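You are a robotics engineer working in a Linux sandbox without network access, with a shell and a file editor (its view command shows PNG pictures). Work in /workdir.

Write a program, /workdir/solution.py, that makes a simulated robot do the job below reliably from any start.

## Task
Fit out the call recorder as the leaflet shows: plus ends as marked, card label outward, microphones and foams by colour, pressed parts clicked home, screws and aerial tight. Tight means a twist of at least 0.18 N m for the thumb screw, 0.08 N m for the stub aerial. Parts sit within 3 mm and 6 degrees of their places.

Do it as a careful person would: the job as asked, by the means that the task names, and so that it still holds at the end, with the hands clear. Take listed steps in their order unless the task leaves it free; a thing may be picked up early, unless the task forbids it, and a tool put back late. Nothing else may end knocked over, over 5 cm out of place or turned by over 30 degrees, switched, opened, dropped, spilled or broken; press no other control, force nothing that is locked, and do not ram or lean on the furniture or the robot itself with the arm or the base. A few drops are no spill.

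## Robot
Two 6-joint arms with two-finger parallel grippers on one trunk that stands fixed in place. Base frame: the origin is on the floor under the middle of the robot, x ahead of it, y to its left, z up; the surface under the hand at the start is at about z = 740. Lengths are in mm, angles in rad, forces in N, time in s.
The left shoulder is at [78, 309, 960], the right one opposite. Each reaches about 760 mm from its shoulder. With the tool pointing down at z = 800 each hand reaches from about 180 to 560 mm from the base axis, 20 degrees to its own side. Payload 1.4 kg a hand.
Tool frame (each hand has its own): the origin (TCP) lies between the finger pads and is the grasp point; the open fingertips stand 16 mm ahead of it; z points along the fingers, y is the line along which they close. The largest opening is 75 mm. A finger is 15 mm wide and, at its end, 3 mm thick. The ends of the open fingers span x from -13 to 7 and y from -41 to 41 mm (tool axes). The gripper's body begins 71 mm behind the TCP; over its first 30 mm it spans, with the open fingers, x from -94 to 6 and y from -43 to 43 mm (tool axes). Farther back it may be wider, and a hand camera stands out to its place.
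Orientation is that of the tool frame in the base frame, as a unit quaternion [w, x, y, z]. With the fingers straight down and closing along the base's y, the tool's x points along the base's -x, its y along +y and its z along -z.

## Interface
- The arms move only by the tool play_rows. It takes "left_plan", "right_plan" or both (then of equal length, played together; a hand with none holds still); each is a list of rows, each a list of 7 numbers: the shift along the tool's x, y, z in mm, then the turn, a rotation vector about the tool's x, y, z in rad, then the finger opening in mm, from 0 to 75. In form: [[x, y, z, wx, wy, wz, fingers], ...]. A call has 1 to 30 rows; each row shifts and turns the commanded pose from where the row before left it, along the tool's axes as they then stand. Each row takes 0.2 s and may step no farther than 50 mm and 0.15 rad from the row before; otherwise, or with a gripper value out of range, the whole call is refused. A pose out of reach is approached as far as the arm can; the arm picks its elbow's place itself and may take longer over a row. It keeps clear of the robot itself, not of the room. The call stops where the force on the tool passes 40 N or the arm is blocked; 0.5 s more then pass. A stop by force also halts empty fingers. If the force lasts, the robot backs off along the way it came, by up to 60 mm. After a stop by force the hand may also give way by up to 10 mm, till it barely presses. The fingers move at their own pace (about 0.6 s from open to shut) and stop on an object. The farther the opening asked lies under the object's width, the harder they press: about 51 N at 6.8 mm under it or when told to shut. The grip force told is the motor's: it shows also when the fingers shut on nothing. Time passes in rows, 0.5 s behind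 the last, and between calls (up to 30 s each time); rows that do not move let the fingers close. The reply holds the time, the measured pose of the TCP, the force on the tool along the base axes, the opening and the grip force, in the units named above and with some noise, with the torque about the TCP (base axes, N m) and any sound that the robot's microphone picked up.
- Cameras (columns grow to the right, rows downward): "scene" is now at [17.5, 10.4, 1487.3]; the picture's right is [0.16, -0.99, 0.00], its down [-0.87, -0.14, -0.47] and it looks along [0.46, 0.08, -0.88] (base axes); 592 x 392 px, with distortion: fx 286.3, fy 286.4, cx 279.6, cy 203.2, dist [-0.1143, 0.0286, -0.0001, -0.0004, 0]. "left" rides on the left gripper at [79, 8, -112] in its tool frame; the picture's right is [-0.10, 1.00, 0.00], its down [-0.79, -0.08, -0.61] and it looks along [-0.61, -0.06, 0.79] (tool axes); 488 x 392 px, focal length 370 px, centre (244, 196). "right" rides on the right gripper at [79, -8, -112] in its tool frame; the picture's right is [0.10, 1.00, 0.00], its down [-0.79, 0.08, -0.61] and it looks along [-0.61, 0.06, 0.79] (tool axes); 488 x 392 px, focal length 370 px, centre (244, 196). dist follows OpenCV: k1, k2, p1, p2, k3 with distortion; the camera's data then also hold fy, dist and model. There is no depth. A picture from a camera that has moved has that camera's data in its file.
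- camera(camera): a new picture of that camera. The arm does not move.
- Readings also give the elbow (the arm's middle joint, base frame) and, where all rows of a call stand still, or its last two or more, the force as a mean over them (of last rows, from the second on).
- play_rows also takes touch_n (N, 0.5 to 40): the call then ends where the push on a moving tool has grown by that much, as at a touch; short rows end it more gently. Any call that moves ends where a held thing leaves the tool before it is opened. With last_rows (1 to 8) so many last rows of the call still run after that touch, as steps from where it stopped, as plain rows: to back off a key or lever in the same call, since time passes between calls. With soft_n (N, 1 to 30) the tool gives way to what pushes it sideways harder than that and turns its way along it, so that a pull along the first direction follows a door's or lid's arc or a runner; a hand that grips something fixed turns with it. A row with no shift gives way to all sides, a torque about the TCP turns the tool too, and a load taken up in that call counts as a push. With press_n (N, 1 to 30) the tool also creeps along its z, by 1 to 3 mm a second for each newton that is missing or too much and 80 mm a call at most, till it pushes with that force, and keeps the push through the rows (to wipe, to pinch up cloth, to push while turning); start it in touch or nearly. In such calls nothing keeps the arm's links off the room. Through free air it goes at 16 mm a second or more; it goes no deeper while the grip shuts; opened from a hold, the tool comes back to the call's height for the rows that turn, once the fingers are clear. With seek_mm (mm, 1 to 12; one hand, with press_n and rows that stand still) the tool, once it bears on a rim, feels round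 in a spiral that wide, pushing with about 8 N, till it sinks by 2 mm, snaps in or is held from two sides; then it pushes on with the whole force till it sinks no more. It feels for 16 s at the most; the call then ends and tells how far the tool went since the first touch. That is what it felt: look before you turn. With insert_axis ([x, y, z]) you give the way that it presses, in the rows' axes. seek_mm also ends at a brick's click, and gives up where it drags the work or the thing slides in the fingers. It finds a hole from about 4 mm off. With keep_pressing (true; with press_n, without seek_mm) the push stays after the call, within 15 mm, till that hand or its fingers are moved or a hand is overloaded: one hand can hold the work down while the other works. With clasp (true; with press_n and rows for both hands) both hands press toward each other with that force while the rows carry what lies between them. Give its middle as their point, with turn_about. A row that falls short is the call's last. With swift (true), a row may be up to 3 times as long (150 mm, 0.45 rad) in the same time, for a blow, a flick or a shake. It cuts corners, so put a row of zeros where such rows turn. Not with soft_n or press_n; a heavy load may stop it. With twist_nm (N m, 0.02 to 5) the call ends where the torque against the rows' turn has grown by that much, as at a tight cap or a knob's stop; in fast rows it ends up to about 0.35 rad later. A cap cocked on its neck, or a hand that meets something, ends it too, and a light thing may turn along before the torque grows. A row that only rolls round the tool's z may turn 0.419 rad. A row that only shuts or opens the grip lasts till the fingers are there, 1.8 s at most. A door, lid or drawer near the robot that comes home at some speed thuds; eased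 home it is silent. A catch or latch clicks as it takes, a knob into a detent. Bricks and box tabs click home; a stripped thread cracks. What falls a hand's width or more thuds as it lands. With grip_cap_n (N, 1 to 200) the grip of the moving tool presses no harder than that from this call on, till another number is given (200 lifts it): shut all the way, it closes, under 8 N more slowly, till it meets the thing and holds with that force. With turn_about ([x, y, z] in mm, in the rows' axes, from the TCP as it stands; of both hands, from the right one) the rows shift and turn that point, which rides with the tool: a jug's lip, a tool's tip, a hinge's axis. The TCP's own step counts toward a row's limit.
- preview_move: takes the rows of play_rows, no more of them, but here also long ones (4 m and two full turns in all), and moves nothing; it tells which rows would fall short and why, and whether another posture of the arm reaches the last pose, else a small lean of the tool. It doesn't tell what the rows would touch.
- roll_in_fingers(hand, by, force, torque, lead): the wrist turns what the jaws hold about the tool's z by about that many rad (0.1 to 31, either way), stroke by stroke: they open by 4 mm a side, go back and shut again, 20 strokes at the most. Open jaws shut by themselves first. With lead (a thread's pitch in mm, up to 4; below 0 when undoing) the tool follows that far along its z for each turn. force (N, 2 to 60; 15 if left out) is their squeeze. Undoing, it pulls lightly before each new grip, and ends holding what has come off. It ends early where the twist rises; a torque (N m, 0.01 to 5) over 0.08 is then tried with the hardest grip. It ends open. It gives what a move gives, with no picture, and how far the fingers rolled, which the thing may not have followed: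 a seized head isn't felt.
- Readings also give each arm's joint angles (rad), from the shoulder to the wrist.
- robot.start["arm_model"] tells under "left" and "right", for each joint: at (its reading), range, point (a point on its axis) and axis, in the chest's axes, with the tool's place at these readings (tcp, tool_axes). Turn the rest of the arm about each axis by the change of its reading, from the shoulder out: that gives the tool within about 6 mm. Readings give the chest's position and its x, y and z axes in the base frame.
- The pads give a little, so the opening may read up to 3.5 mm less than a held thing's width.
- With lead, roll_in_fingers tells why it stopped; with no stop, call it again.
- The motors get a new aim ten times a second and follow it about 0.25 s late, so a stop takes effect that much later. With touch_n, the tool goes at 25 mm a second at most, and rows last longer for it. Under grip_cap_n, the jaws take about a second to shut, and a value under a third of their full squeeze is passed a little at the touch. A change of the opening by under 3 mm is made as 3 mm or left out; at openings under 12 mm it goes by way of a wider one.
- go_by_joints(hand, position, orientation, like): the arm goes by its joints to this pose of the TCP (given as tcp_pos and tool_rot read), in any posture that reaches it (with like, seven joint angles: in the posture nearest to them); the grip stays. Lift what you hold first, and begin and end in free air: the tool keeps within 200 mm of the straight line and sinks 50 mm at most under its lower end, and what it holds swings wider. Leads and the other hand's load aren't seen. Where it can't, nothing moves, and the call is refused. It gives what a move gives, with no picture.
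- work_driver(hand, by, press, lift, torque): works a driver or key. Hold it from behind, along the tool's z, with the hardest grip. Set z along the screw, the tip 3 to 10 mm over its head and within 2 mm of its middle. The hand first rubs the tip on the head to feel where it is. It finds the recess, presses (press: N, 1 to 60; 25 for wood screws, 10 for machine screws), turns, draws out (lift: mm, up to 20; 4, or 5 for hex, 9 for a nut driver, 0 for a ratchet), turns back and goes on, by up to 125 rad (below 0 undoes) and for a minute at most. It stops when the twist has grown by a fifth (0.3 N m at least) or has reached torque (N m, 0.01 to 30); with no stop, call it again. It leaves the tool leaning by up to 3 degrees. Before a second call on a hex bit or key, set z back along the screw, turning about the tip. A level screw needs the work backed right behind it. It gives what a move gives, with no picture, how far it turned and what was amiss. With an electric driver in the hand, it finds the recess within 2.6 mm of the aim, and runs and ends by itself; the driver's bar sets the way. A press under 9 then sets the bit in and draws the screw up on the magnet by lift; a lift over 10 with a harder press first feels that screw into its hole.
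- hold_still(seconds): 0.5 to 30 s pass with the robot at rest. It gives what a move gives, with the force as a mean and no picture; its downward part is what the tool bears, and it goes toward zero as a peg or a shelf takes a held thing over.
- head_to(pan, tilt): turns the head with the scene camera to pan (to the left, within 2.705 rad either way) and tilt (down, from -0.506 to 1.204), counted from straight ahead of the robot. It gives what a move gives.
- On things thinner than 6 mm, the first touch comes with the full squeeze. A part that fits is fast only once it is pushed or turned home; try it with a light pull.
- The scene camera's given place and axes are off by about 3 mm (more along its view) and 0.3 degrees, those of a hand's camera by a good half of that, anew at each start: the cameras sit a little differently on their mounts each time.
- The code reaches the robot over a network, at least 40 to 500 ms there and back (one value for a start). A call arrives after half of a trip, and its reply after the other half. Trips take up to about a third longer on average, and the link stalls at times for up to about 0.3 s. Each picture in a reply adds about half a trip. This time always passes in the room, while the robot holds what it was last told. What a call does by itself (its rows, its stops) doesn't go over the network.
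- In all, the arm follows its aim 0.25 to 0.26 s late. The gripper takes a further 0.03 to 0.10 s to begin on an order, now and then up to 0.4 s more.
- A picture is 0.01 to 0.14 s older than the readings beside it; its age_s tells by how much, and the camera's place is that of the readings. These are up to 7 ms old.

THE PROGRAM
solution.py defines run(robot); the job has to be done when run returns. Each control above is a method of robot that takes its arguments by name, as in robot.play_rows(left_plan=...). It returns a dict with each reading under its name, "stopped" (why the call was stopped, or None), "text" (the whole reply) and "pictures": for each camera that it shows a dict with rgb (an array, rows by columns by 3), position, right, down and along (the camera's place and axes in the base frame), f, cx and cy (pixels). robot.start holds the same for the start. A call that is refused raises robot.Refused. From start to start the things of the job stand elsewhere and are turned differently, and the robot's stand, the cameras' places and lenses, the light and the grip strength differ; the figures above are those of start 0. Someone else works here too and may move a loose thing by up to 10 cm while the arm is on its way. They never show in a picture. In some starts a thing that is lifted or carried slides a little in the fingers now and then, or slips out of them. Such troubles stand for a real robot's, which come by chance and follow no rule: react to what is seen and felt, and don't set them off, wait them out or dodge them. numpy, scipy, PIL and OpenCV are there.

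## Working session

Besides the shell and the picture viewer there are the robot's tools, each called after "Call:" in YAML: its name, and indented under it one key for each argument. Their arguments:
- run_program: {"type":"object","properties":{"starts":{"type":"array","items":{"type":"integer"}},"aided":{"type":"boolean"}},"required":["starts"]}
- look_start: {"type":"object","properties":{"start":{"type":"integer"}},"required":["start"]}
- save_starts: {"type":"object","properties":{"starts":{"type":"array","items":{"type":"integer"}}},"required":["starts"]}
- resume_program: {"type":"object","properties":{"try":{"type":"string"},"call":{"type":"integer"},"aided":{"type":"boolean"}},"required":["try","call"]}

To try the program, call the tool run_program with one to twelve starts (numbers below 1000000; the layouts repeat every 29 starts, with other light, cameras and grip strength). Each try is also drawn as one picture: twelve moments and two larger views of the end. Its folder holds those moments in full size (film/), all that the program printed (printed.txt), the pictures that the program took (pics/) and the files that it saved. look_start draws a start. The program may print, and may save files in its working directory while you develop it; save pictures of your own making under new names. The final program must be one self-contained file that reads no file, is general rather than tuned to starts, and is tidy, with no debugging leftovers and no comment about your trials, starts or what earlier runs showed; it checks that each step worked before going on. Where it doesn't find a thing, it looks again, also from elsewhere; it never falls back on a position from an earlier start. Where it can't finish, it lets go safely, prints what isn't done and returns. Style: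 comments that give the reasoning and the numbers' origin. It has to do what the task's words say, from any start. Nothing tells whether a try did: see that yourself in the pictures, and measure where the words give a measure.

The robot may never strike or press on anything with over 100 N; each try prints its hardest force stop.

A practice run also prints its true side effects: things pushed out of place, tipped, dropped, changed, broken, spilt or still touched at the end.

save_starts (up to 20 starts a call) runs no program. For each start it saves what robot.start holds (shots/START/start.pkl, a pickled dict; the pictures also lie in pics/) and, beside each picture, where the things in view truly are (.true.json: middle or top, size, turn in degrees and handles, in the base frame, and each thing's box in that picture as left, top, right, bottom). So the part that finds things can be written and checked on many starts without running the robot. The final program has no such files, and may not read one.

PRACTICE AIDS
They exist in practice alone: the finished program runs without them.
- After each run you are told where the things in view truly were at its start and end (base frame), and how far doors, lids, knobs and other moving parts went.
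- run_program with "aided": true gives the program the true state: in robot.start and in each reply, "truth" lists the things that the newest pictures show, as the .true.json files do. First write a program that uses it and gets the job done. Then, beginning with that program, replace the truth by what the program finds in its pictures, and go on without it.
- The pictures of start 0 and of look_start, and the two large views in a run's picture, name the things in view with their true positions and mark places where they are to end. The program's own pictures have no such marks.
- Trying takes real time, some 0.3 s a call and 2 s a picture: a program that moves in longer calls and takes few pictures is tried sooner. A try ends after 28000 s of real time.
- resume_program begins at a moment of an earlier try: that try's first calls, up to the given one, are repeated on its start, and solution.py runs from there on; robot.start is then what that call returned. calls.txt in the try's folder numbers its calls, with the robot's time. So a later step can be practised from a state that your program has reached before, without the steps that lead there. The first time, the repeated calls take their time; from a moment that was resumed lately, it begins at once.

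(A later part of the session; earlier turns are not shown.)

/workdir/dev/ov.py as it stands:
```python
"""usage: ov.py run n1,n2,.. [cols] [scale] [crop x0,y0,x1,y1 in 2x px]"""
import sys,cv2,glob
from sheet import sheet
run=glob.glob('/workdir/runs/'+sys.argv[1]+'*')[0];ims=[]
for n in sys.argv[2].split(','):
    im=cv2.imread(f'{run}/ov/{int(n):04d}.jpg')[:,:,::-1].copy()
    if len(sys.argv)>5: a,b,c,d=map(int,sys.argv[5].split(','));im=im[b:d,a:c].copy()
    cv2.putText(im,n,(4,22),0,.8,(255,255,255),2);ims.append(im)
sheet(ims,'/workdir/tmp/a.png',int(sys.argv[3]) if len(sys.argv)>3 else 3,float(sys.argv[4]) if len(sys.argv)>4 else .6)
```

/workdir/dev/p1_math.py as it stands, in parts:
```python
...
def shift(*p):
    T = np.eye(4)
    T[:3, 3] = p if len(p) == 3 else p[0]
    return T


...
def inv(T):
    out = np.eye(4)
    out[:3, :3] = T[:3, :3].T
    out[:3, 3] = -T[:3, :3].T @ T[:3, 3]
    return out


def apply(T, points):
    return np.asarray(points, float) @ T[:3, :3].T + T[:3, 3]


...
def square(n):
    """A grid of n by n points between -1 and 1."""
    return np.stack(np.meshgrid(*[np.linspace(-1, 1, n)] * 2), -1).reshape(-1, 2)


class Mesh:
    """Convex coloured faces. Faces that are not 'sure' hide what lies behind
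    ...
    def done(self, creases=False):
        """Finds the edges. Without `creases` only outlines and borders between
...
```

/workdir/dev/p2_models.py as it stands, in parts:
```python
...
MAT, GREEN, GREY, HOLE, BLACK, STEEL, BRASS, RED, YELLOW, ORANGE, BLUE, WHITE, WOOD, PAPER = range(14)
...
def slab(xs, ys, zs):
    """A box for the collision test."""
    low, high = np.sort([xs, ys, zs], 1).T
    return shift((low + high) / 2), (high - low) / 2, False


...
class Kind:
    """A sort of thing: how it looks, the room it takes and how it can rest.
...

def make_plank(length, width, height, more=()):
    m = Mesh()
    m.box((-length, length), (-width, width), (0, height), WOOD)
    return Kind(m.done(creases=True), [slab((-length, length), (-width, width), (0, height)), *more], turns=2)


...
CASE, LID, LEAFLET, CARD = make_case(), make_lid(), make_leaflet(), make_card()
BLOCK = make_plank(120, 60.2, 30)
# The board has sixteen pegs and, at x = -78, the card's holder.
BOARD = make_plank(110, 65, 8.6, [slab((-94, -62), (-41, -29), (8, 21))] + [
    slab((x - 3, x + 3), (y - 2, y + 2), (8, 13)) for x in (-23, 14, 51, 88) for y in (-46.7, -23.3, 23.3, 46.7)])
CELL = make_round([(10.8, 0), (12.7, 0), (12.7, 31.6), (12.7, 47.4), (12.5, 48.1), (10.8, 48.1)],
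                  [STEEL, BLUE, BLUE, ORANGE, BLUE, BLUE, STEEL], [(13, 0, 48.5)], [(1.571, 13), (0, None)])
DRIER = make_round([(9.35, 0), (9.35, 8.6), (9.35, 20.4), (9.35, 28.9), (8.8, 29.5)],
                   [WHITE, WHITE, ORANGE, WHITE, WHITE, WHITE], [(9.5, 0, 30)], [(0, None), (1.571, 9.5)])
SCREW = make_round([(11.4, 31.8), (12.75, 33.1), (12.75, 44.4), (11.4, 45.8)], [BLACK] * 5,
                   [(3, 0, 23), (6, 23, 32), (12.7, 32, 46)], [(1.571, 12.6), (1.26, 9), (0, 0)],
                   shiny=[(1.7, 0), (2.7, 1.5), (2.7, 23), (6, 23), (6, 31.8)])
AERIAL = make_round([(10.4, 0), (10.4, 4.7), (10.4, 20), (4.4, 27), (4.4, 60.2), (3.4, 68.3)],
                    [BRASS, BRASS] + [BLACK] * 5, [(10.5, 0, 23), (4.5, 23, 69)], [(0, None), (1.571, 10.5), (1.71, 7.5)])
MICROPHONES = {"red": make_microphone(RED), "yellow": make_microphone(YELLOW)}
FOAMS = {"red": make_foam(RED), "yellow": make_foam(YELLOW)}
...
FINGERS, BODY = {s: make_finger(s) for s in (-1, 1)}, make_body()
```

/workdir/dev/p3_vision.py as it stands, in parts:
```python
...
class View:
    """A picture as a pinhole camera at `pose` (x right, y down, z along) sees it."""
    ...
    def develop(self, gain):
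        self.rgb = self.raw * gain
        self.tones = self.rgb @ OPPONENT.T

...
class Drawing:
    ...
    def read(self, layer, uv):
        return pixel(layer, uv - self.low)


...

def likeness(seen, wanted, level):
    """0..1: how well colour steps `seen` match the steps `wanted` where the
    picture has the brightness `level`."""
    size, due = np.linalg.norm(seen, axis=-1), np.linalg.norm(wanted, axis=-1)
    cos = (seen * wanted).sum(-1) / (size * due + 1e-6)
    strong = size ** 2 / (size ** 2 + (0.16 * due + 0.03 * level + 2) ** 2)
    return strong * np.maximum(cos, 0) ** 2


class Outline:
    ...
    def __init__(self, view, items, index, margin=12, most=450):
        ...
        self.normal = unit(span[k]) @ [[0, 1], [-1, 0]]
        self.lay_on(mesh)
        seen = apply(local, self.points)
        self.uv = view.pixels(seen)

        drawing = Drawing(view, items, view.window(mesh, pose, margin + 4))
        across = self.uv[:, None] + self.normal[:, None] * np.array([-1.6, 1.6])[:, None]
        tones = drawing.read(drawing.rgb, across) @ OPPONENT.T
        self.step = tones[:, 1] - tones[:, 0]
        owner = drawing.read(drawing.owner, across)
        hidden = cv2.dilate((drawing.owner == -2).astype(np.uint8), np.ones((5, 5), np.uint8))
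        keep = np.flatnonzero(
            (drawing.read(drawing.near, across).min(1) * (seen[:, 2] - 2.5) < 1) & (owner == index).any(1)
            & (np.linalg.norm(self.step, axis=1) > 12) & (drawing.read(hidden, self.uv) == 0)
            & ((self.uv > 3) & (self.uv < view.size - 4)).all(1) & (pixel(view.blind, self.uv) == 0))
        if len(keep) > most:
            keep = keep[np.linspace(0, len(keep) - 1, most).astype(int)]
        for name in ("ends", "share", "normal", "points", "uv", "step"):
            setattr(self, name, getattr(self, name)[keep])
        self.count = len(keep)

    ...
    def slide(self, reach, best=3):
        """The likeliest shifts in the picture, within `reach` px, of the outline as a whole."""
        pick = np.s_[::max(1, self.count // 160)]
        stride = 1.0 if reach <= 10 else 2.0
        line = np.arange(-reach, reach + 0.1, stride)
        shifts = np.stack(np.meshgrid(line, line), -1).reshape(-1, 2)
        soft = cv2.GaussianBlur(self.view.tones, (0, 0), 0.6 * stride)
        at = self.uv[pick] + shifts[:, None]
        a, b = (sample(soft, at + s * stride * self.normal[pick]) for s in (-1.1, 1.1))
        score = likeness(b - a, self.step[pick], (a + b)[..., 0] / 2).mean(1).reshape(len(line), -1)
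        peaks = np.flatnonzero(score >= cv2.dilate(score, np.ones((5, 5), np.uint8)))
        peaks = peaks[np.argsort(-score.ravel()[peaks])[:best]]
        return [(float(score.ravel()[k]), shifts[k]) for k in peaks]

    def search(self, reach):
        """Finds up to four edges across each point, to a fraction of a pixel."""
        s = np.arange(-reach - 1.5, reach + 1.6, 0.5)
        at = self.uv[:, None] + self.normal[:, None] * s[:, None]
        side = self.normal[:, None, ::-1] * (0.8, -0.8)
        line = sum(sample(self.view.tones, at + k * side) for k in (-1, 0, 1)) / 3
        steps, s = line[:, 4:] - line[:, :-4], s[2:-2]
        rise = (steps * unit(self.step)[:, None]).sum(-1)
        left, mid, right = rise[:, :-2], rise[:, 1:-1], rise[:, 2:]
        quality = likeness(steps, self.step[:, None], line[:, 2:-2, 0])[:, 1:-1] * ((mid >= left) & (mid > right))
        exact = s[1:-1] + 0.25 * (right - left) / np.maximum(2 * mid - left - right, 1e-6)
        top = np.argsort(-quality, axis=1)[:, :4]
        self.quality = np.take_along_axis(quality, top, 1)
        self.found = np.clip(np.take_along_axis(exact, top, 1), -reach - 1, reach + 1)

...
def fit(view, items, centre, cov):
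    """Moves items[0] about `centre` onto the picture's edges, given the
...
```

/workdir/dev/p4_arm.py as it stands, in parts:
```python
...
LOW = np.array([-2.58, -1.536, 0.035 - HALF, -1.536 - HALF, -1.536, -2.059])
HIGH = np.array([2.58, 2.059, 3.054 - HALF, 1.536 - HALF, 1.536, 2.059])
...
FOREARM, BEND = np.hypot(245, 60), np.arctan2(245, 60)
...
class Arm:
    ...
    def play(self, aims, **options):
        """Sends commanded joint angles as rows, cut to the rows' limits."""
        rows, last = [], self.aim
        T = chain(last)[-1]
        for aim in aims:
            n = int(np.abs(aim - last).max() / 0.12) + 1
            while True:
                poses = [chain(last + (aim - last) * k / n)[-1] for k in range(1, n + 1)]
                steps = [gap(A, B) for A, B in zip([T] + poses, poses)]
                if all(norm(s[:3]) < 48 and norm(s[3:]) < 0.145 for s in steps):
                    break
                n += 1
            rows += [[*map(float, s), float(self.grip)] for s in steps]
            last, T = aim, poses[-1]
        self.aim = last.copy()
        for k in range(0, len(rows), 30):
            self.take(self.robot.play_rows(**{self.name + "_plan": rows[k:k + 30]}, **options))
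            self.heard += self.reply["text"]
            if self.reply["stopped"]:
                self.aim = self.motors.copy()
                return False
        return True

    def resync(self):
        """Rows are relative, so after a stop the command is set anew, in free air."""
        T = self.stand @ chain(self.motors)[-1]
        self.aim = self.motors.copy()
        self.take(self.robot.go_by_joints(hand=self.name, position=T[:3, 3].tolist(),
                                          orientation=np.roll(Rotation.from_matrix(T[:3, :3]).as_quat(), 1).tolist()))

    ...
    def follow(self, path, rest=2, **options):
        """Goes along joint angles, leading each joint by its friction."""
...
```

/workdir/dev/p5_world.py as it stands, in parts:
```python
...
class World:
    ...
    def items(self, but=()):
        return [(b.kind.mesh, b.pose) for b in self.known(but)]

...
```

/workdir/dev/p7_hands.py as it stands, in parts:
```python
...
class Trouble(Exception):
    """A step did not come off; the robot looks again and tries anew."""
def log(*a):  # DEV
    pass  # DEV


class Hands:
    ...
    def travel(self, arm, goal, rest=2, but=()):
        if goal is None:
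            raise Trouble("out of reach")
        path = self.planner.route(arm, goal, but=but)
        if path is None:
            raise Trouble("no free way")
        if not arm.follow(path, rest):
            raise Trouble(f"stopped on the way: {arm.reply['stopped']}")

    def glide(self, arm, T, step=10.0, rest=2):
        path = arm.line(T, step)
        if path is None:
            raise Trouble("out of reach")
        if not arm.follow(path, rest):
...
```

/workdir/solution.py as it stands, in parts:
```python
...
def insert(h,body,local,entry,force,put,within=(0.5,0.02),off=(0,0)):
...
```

View /workdir/tmp/a.png

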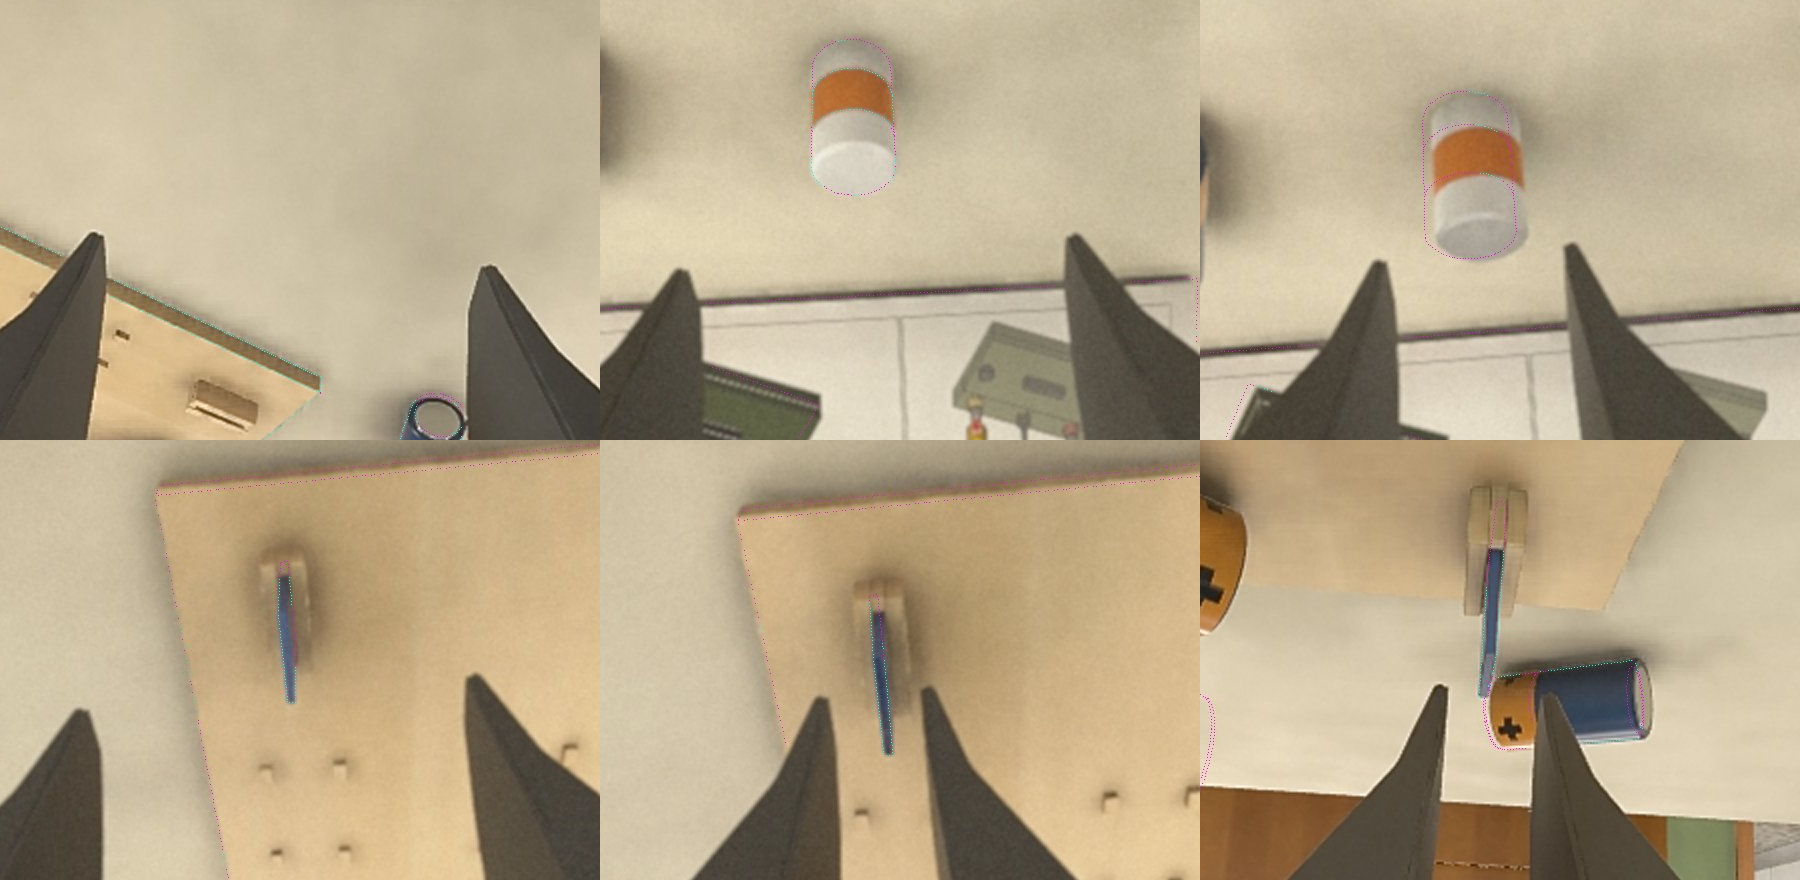

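```bash
cd /workdir
python - <<'E'
s=open('dev/p3_vision.py').read()
s=s.replace('''def likeness(seen, wanted, level):
    """0..1: how well colour steps `seen` match the steps `wanted` where the
    picture has the brightness `level`."""
''','''def likeness(seen, wanted, level):
    """0..1: how well colour steps `seen` match the steps `wanted` where the
    picture has the brightness `level`."""
''')
s=s.replace('''        self.step = tones[:, 1] - tones[:, 0]
''','''        # Shade can undo a small step in brightness, so there the colour counts the more.
        self.stress = np.ones((len(tones), 3), np.float32)
        self.stress[:, 0] = np.clip(np.abs(tones[:, 1, 0] - tones[:, 0, 0]) / (0.42 * tones[..., 0].mean(1)), 0.45, 1) ** 2
        self.step = (tones[:, 1] - tones[:, 0]) * self.stress
''')
s=s.replace('"points", "uv", "step"):','"points", "uv", "step", "stress"):')
s=s.replace('''        score = likeness(b - a, self.step[pick], (a + b)[..., 0] / 2).mean(1).reshape(len(line), -1)''',
'''        score = likeness((b - a) * self.stress[pick], self.step[pick], (a + b)[..., 0] / 2 * self.stress[pick, 0])
        score = score.mean(1).reshape(len(line), -1)''')
s=s.replace('''for k in (-1, 0, 1)) / 3
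''','''for k in (-1, 0, 1)) / 3 * self.stress[:, None]
''')
open('dev/p3_vision.py','w').write(s)
s=open('dev/p2_models.py').read()
s=s.replace('''def make_plank(length, width, height, more=()):
    m = Mesh()
    m.box((-length, length), (-width, width), (0, height), WOOD)
    return Kind(m.done(creases=True), [slab((-length, length), (-width, width), (0, height)), *more], turns=2)
''','''def make_plank(length, width, height, fittings=()):
    m, boxes = Mesh(), [((-length, length), (-width, width), (0, height)), *fittings]
    for box in boxes:
        m.box(*box, WOOD, sure=box is boxes[0])
    return Kind(m.done(creases=True), [slab(*box) for box in boxes], turns=2)
''')
s=s.replace('''[slab((-94, -62), (-41, -29), (8, 21))] + [
    slab((x - 3, x + 3), (y - 2, y + 2), (8, 13)) for''','''[((-93, -63), (-40, -30), (8.6, 21))] + [
    ((x - 3, x + 3), (y - 2, y + 2), (8.6, 13)) for''')
open('dev/p2_models.py','w').write(s)
s=open('dev/p4_arm.py').read()
s=s.replace('''        for aim in aims:
            n = int(''','''        for aim in aims:
            # A command beyond the joints' ends would be cut short, and the count of rows lost.
            aim = np.clip(aim, np.maximum(LOW + 0.01, [-9, -9, 0.1 - BEND, -9, -9, -9]), HIGH - 0.01)
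            n = int(''')
open('dev/p4_arm.py','w').write(s)
s=open('dev/p7_hands.py').read()
s=s.replace('''        if not arm.follow(path, rest):
            raise Trouble(f"stopped on the way: {arm.reply['stopped']}")
''','''        if not arm.follow(path, rest):
            raise Trouble(f"stopped on the way: {arm.reply['stopped']}")
        if rest > 1 and np.abs(arm.q - goal).max() > 0.04:
            log("astray", arm.q - goal)
            arm.resync()
            arm.follow([goal], rest)
''')
open('dev/p7_hands.py','w').write(s)
E
python tmp/t1.py; cat > tmp/t5.py <<'E'
import sys; sys.path.insert(0,'/workdir/dev')
from tw import *
import glob
KIND={'case':CASE,'lid':LID,'block':BLOCK,'board':BOARD,'leaflet':LEAFLET,'cell':CELL,'screw':SCREW,'aerial':AERIAL,'card':CARD,'drier':DRIER}
def kind_of(n): return KIND.get(n.split()[0]) or (FOAMS if 'foam' in n else MICROPHONES)[n.split()[0]]
def load(run,n):
    D=pickle.load(open(glob.glob(f'/workdir/runs/{run}*/ov/{n:04d}.pkl')[0],'rb'));v=View(D['raw'].astype(np.float32),D['f'],D['centre'],D['pose']);v.develop(D['gain'])
    k=D['cam']=='right'
    if D['cam']!='head': v.robot=[(FINGERS[s],inv(D['mounts'][k])@shift(0,s*D['widths'][k]/2,0)) for s in(-1,1)]+[(BODY,inv(D['mounts'][k]))]
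    return v,D
def refit(run,n,name,sp=(3,3,1,.02,.02,.03)):
    v,D=load(run,n);k=kind_of(name);T=D['things'][name];items=[(k.mesh,T)]+[(kind_of(m).mesh,P) for m,P in D['things'].items() if m!=name]
    r=fit(v,items,apply(T,k.middle),np.diag(np.square(sp)));print(run,n,name,r and (r[0],round(r[1],2)))
if __name__=='__main__':
    for a in[('012_start36',88,'drier'),('012_start36',91,'drier'),('012_start36',115,'drier'),('012_start36',50,'board'),('012_start36',58,'card'),('012_start36',23,'cell 1'),('012_start36',101,'case'),('012_start46',40,'board')]: refit(*a)
E
python tmp/t5.py
```

```text
29 | drier e3 a169 3.2
32 | yellow microphone e319 a94 | aerial e100 a98 3.0
34 | screw 1 e33 a179 2.6
36 2.9
38 2.7
41 | screw 1 e22 a90 2.9
43 | drier e13 a0 2.7
46 | screw 2 e17 a58 2.5
49 2.7
52 | aerial e219 a98 2.7
54 2.7
56 | aerial e219 a90 2.7
012_start36 88 drier (array([-0.53,  0.07,  0.53, -0.  , -0.  , -0.  ]), 0.5)
012_start36 91 drier (array([ 1.48,  2.08, -0.24, -0.  ,  0.01, -0.  ]), 0.43)
012_start36 115 drier (array([-0.73,  0.38,  0.65, -0.  , -0.  ,  0.  ]), 0.49)
012_start36 50 board (array([ 0.58,  1.97,  2.62,  0.01, -0.01, -0.  ]), 0.57)
012_start36 58 card (array([ 0.17,  0.03, -0.03, -0.  , -0.  ,  0.  ]), 0.78)
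012_start36 23 cell 1 (array([-0.17, -0.15,  0.11, -0.  ,  0.  ,  0.  ]), 0.43)
012_start36 101 case (array([ 0.05, -0.  ,  0.18,  0.  ,  0.  , -0.  ]), 0.49)
012_start46 40 board None
```

```bash
cd /workdir && ls -la . dev tmp | head -100 && wc -l dev/*.py solution.py
```

```text
.:
total 40
drwxr-xr-x  8 agent agent 4096 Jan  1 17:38 .
drwxr-xr-x 22 root  root  4096 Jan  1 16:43 ..
drwxr-xr-x  3 agent agent 4096 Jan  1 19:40 dev
drwxr-xr-x  2 agent agent 4096 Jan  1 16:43 pics
drwxr-xr-x 26 agent agent 4096 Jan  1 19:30 runs
drwxr-xr-x 31 agent agent 4096 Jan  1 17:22 shots
-rw-r--r--  1 agent agent 3369 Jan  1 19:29 solution.py
drwxr-xr-x  3 agent agent 4096 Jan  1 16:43 start0
drwxr-xr-x  2 agent agent 4096 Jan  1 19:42 tmp

dev:
total 180
drwxr-xr-x 3 agent agent  4096 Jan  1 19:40 .
drwxr-xr-x 8 agent agent  4096 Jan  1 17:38 ..
drwxr-xr-x 2 agent agent  4096 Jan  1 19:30 __pycache__
-rw-r--r-- 1 agent agent  1862 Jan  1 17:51 ba.py
-rw-r--r-- 1 agent agent  5481 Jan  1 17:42 base0.py
-rw-r--r-- 1 agent agent  1044 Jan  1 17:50 dv.py
-rw-r--r-- 1 agent agent  2646 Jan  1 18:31 gm.py
-rw-r--r-- 1 agent agent  3789 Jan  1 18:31 gm2.py
-rw-r--r-- 1 agent agent  1962 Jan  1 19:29 hx.py
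-rw-r--r-- 1 agent agent 10808 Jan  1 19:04 old_p3.py
-rw-r--r-- 1 agent agent 13418 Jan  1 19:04 old_p4.py
-rw-r--r-- 1 agent agent   547 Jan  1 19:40 ov.py
-rw-r--r-- 1 agent agent  5820 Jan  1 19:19 p1_math.py
-rw-r--r-- 1 agent agent  9321 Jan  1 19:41 p2_models.py
-rw-r--r-- 1 agent agent 17235 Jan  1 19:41 p3_vision.py
-rw-r--r-- 1 agent agent 17693 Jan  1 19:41 p4_arm.py
-rw-r--r-- 1 agent agent 16487 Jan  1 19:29 p5_world.py
-rw-r--r-- 1 agent agent  8723 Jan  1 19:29 p6_plan.py
-rw-r--r-- 1 agent agent  6331 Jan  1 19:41 p7_hands.py
-rw-r--r-- 1 agent agent   734 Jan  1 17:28 sheet.py
-rw-r--r-- 1 agent agent  1446 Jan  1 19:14 tw.py

tmp:
total 483464
drwxr-xr-x 2 agent agent      4096 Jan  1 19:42 .
drwxr-xr-x 8 agent agent      4096 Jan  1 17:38 ..
-rw-r--r-- 1 agent agent   2789104 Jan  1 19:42 a.png
-rw-r--r-- 1 agent agent       557 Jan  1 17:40 an1.py
-rw-r--r-- 1 agent agent   3495538 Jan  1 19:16 b.png
-rw-r--r-- 1 agent agent       522 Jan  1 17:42 ba.pkl
-rw-r--r-- 1 agent agent      2607 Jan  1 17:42 ba.py
-rw-r--r-- 1 agent agent      1937 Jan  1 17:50 cal1.py
-rw-r--r-- 1 agent agent 466123387 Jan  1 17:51 cal2.pkl
-rw-r--r-- 1 agent agent       416 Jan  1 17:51 cal2.py
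-rw-r--r-- 1 agent agent     14687 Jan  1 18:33 cal3.pkl
-rw-r--r-- 1 agent agent      6187 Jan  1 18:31 cal3.py
-rw-r--r-- 1 agent agent      5864 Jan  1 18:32 cal4.pkl
-rw-r--r-- 1 agent agent      2872 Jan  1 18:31 cal4.py
-rw-r--r-- 1 agent agent       759 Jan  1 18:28 crop.py
-rw-r--r-- 1 agent agent   1165030 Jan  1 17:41 f_left.png
-rw-r--r-- 1 agent agent   1193724 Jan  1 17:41 f_right.png
-rw-r--r-- 1 agent agent       789 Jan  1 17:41 fing.py
-rw-r--r-- 1 agent agent      1425 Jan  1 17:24 kin0.py
-rw-r--r-- 1 agent agent      2385 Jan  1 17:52 kin1.py
-rw-r--r-- 1 agent agent      1293 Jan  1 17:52 kin2.py
-rw-r--r-- 1 agent agent      1191 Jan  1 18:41 m1.py
-rw-r--r-- 1 agent agent       495 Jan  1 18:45 m2.py
-rw-r--r-- 1 agent agent      1272 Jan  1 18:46 m3.py
-rw-r--r-- 1 agent agent      1221 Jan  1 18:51 m4.py
-rw-r--r-- 1 agent agent      1005 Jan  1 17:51 ortho.py
-rw-r--r-- 1 agent agent   3217766 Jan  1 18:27 s1.png
-rw-r--r-- 1 agent agent   3036067 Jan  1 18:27 s2.png
-rw-r--r-- 1 agent agent   3016248 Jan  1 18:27 s3.png
-rw-r--r-- 1 agent agent   2282008 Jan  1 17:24 sheet0.png
-rw-r--r-- 1 agent agent   2167174 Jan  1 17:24 sheet1.png
-rw-r--r-- 1 agent agent   2184487 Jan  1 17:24 sheet2.png
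-rw-r--r-- 1 agent agent   2229897 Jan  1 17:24 sheet3.png
-rw-r--r-- 1 agent agent   1925157 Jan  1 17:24 sheet4.png
-rw-r--r-- 1 agent agent       928 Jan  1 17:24 survey.py
-rw-r--r-- 1 agent agent      1203 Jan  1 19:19 t1.py
-rw-r--r-- 1 agent agent      3435 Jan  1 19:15 t2.py
-rw-r--r-- 1 agent agent      1062 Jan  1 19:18 t3.py
-rw-r--r-- 1 agent agent       627 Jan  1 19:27 t4.py
-rw-r--r-- 1 agent agent      1245 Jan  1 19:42 t5.py
-rw-r--r-- 1 agent agent      1860 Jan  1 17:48 tri.py
-rw-r--r-- 1 agent agent     66311 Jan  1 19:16 truth9.pkl
    27 dev/ba.py
   100 dev/base0.py
    20 dev/dv.py
    38 dev/gm.py
    51 dev/gm2.py
    35 dev/hx.py
   218 dev/old_p3.py
   269 dev/old_p4.py
     9 dev/ov.py
   166 dev/p1_math.py
   177 dev/p2_models.py
   342 dev/p3_vision.py
   381 dev/p4_arm.py
   286 dev/p5_world.py
   164 dev/p6_plan.py
   147 dev/p7_hands.py
    10 dev/sheet.py
    24 dev/tw.py
    58 solution.py
  2522 total
```

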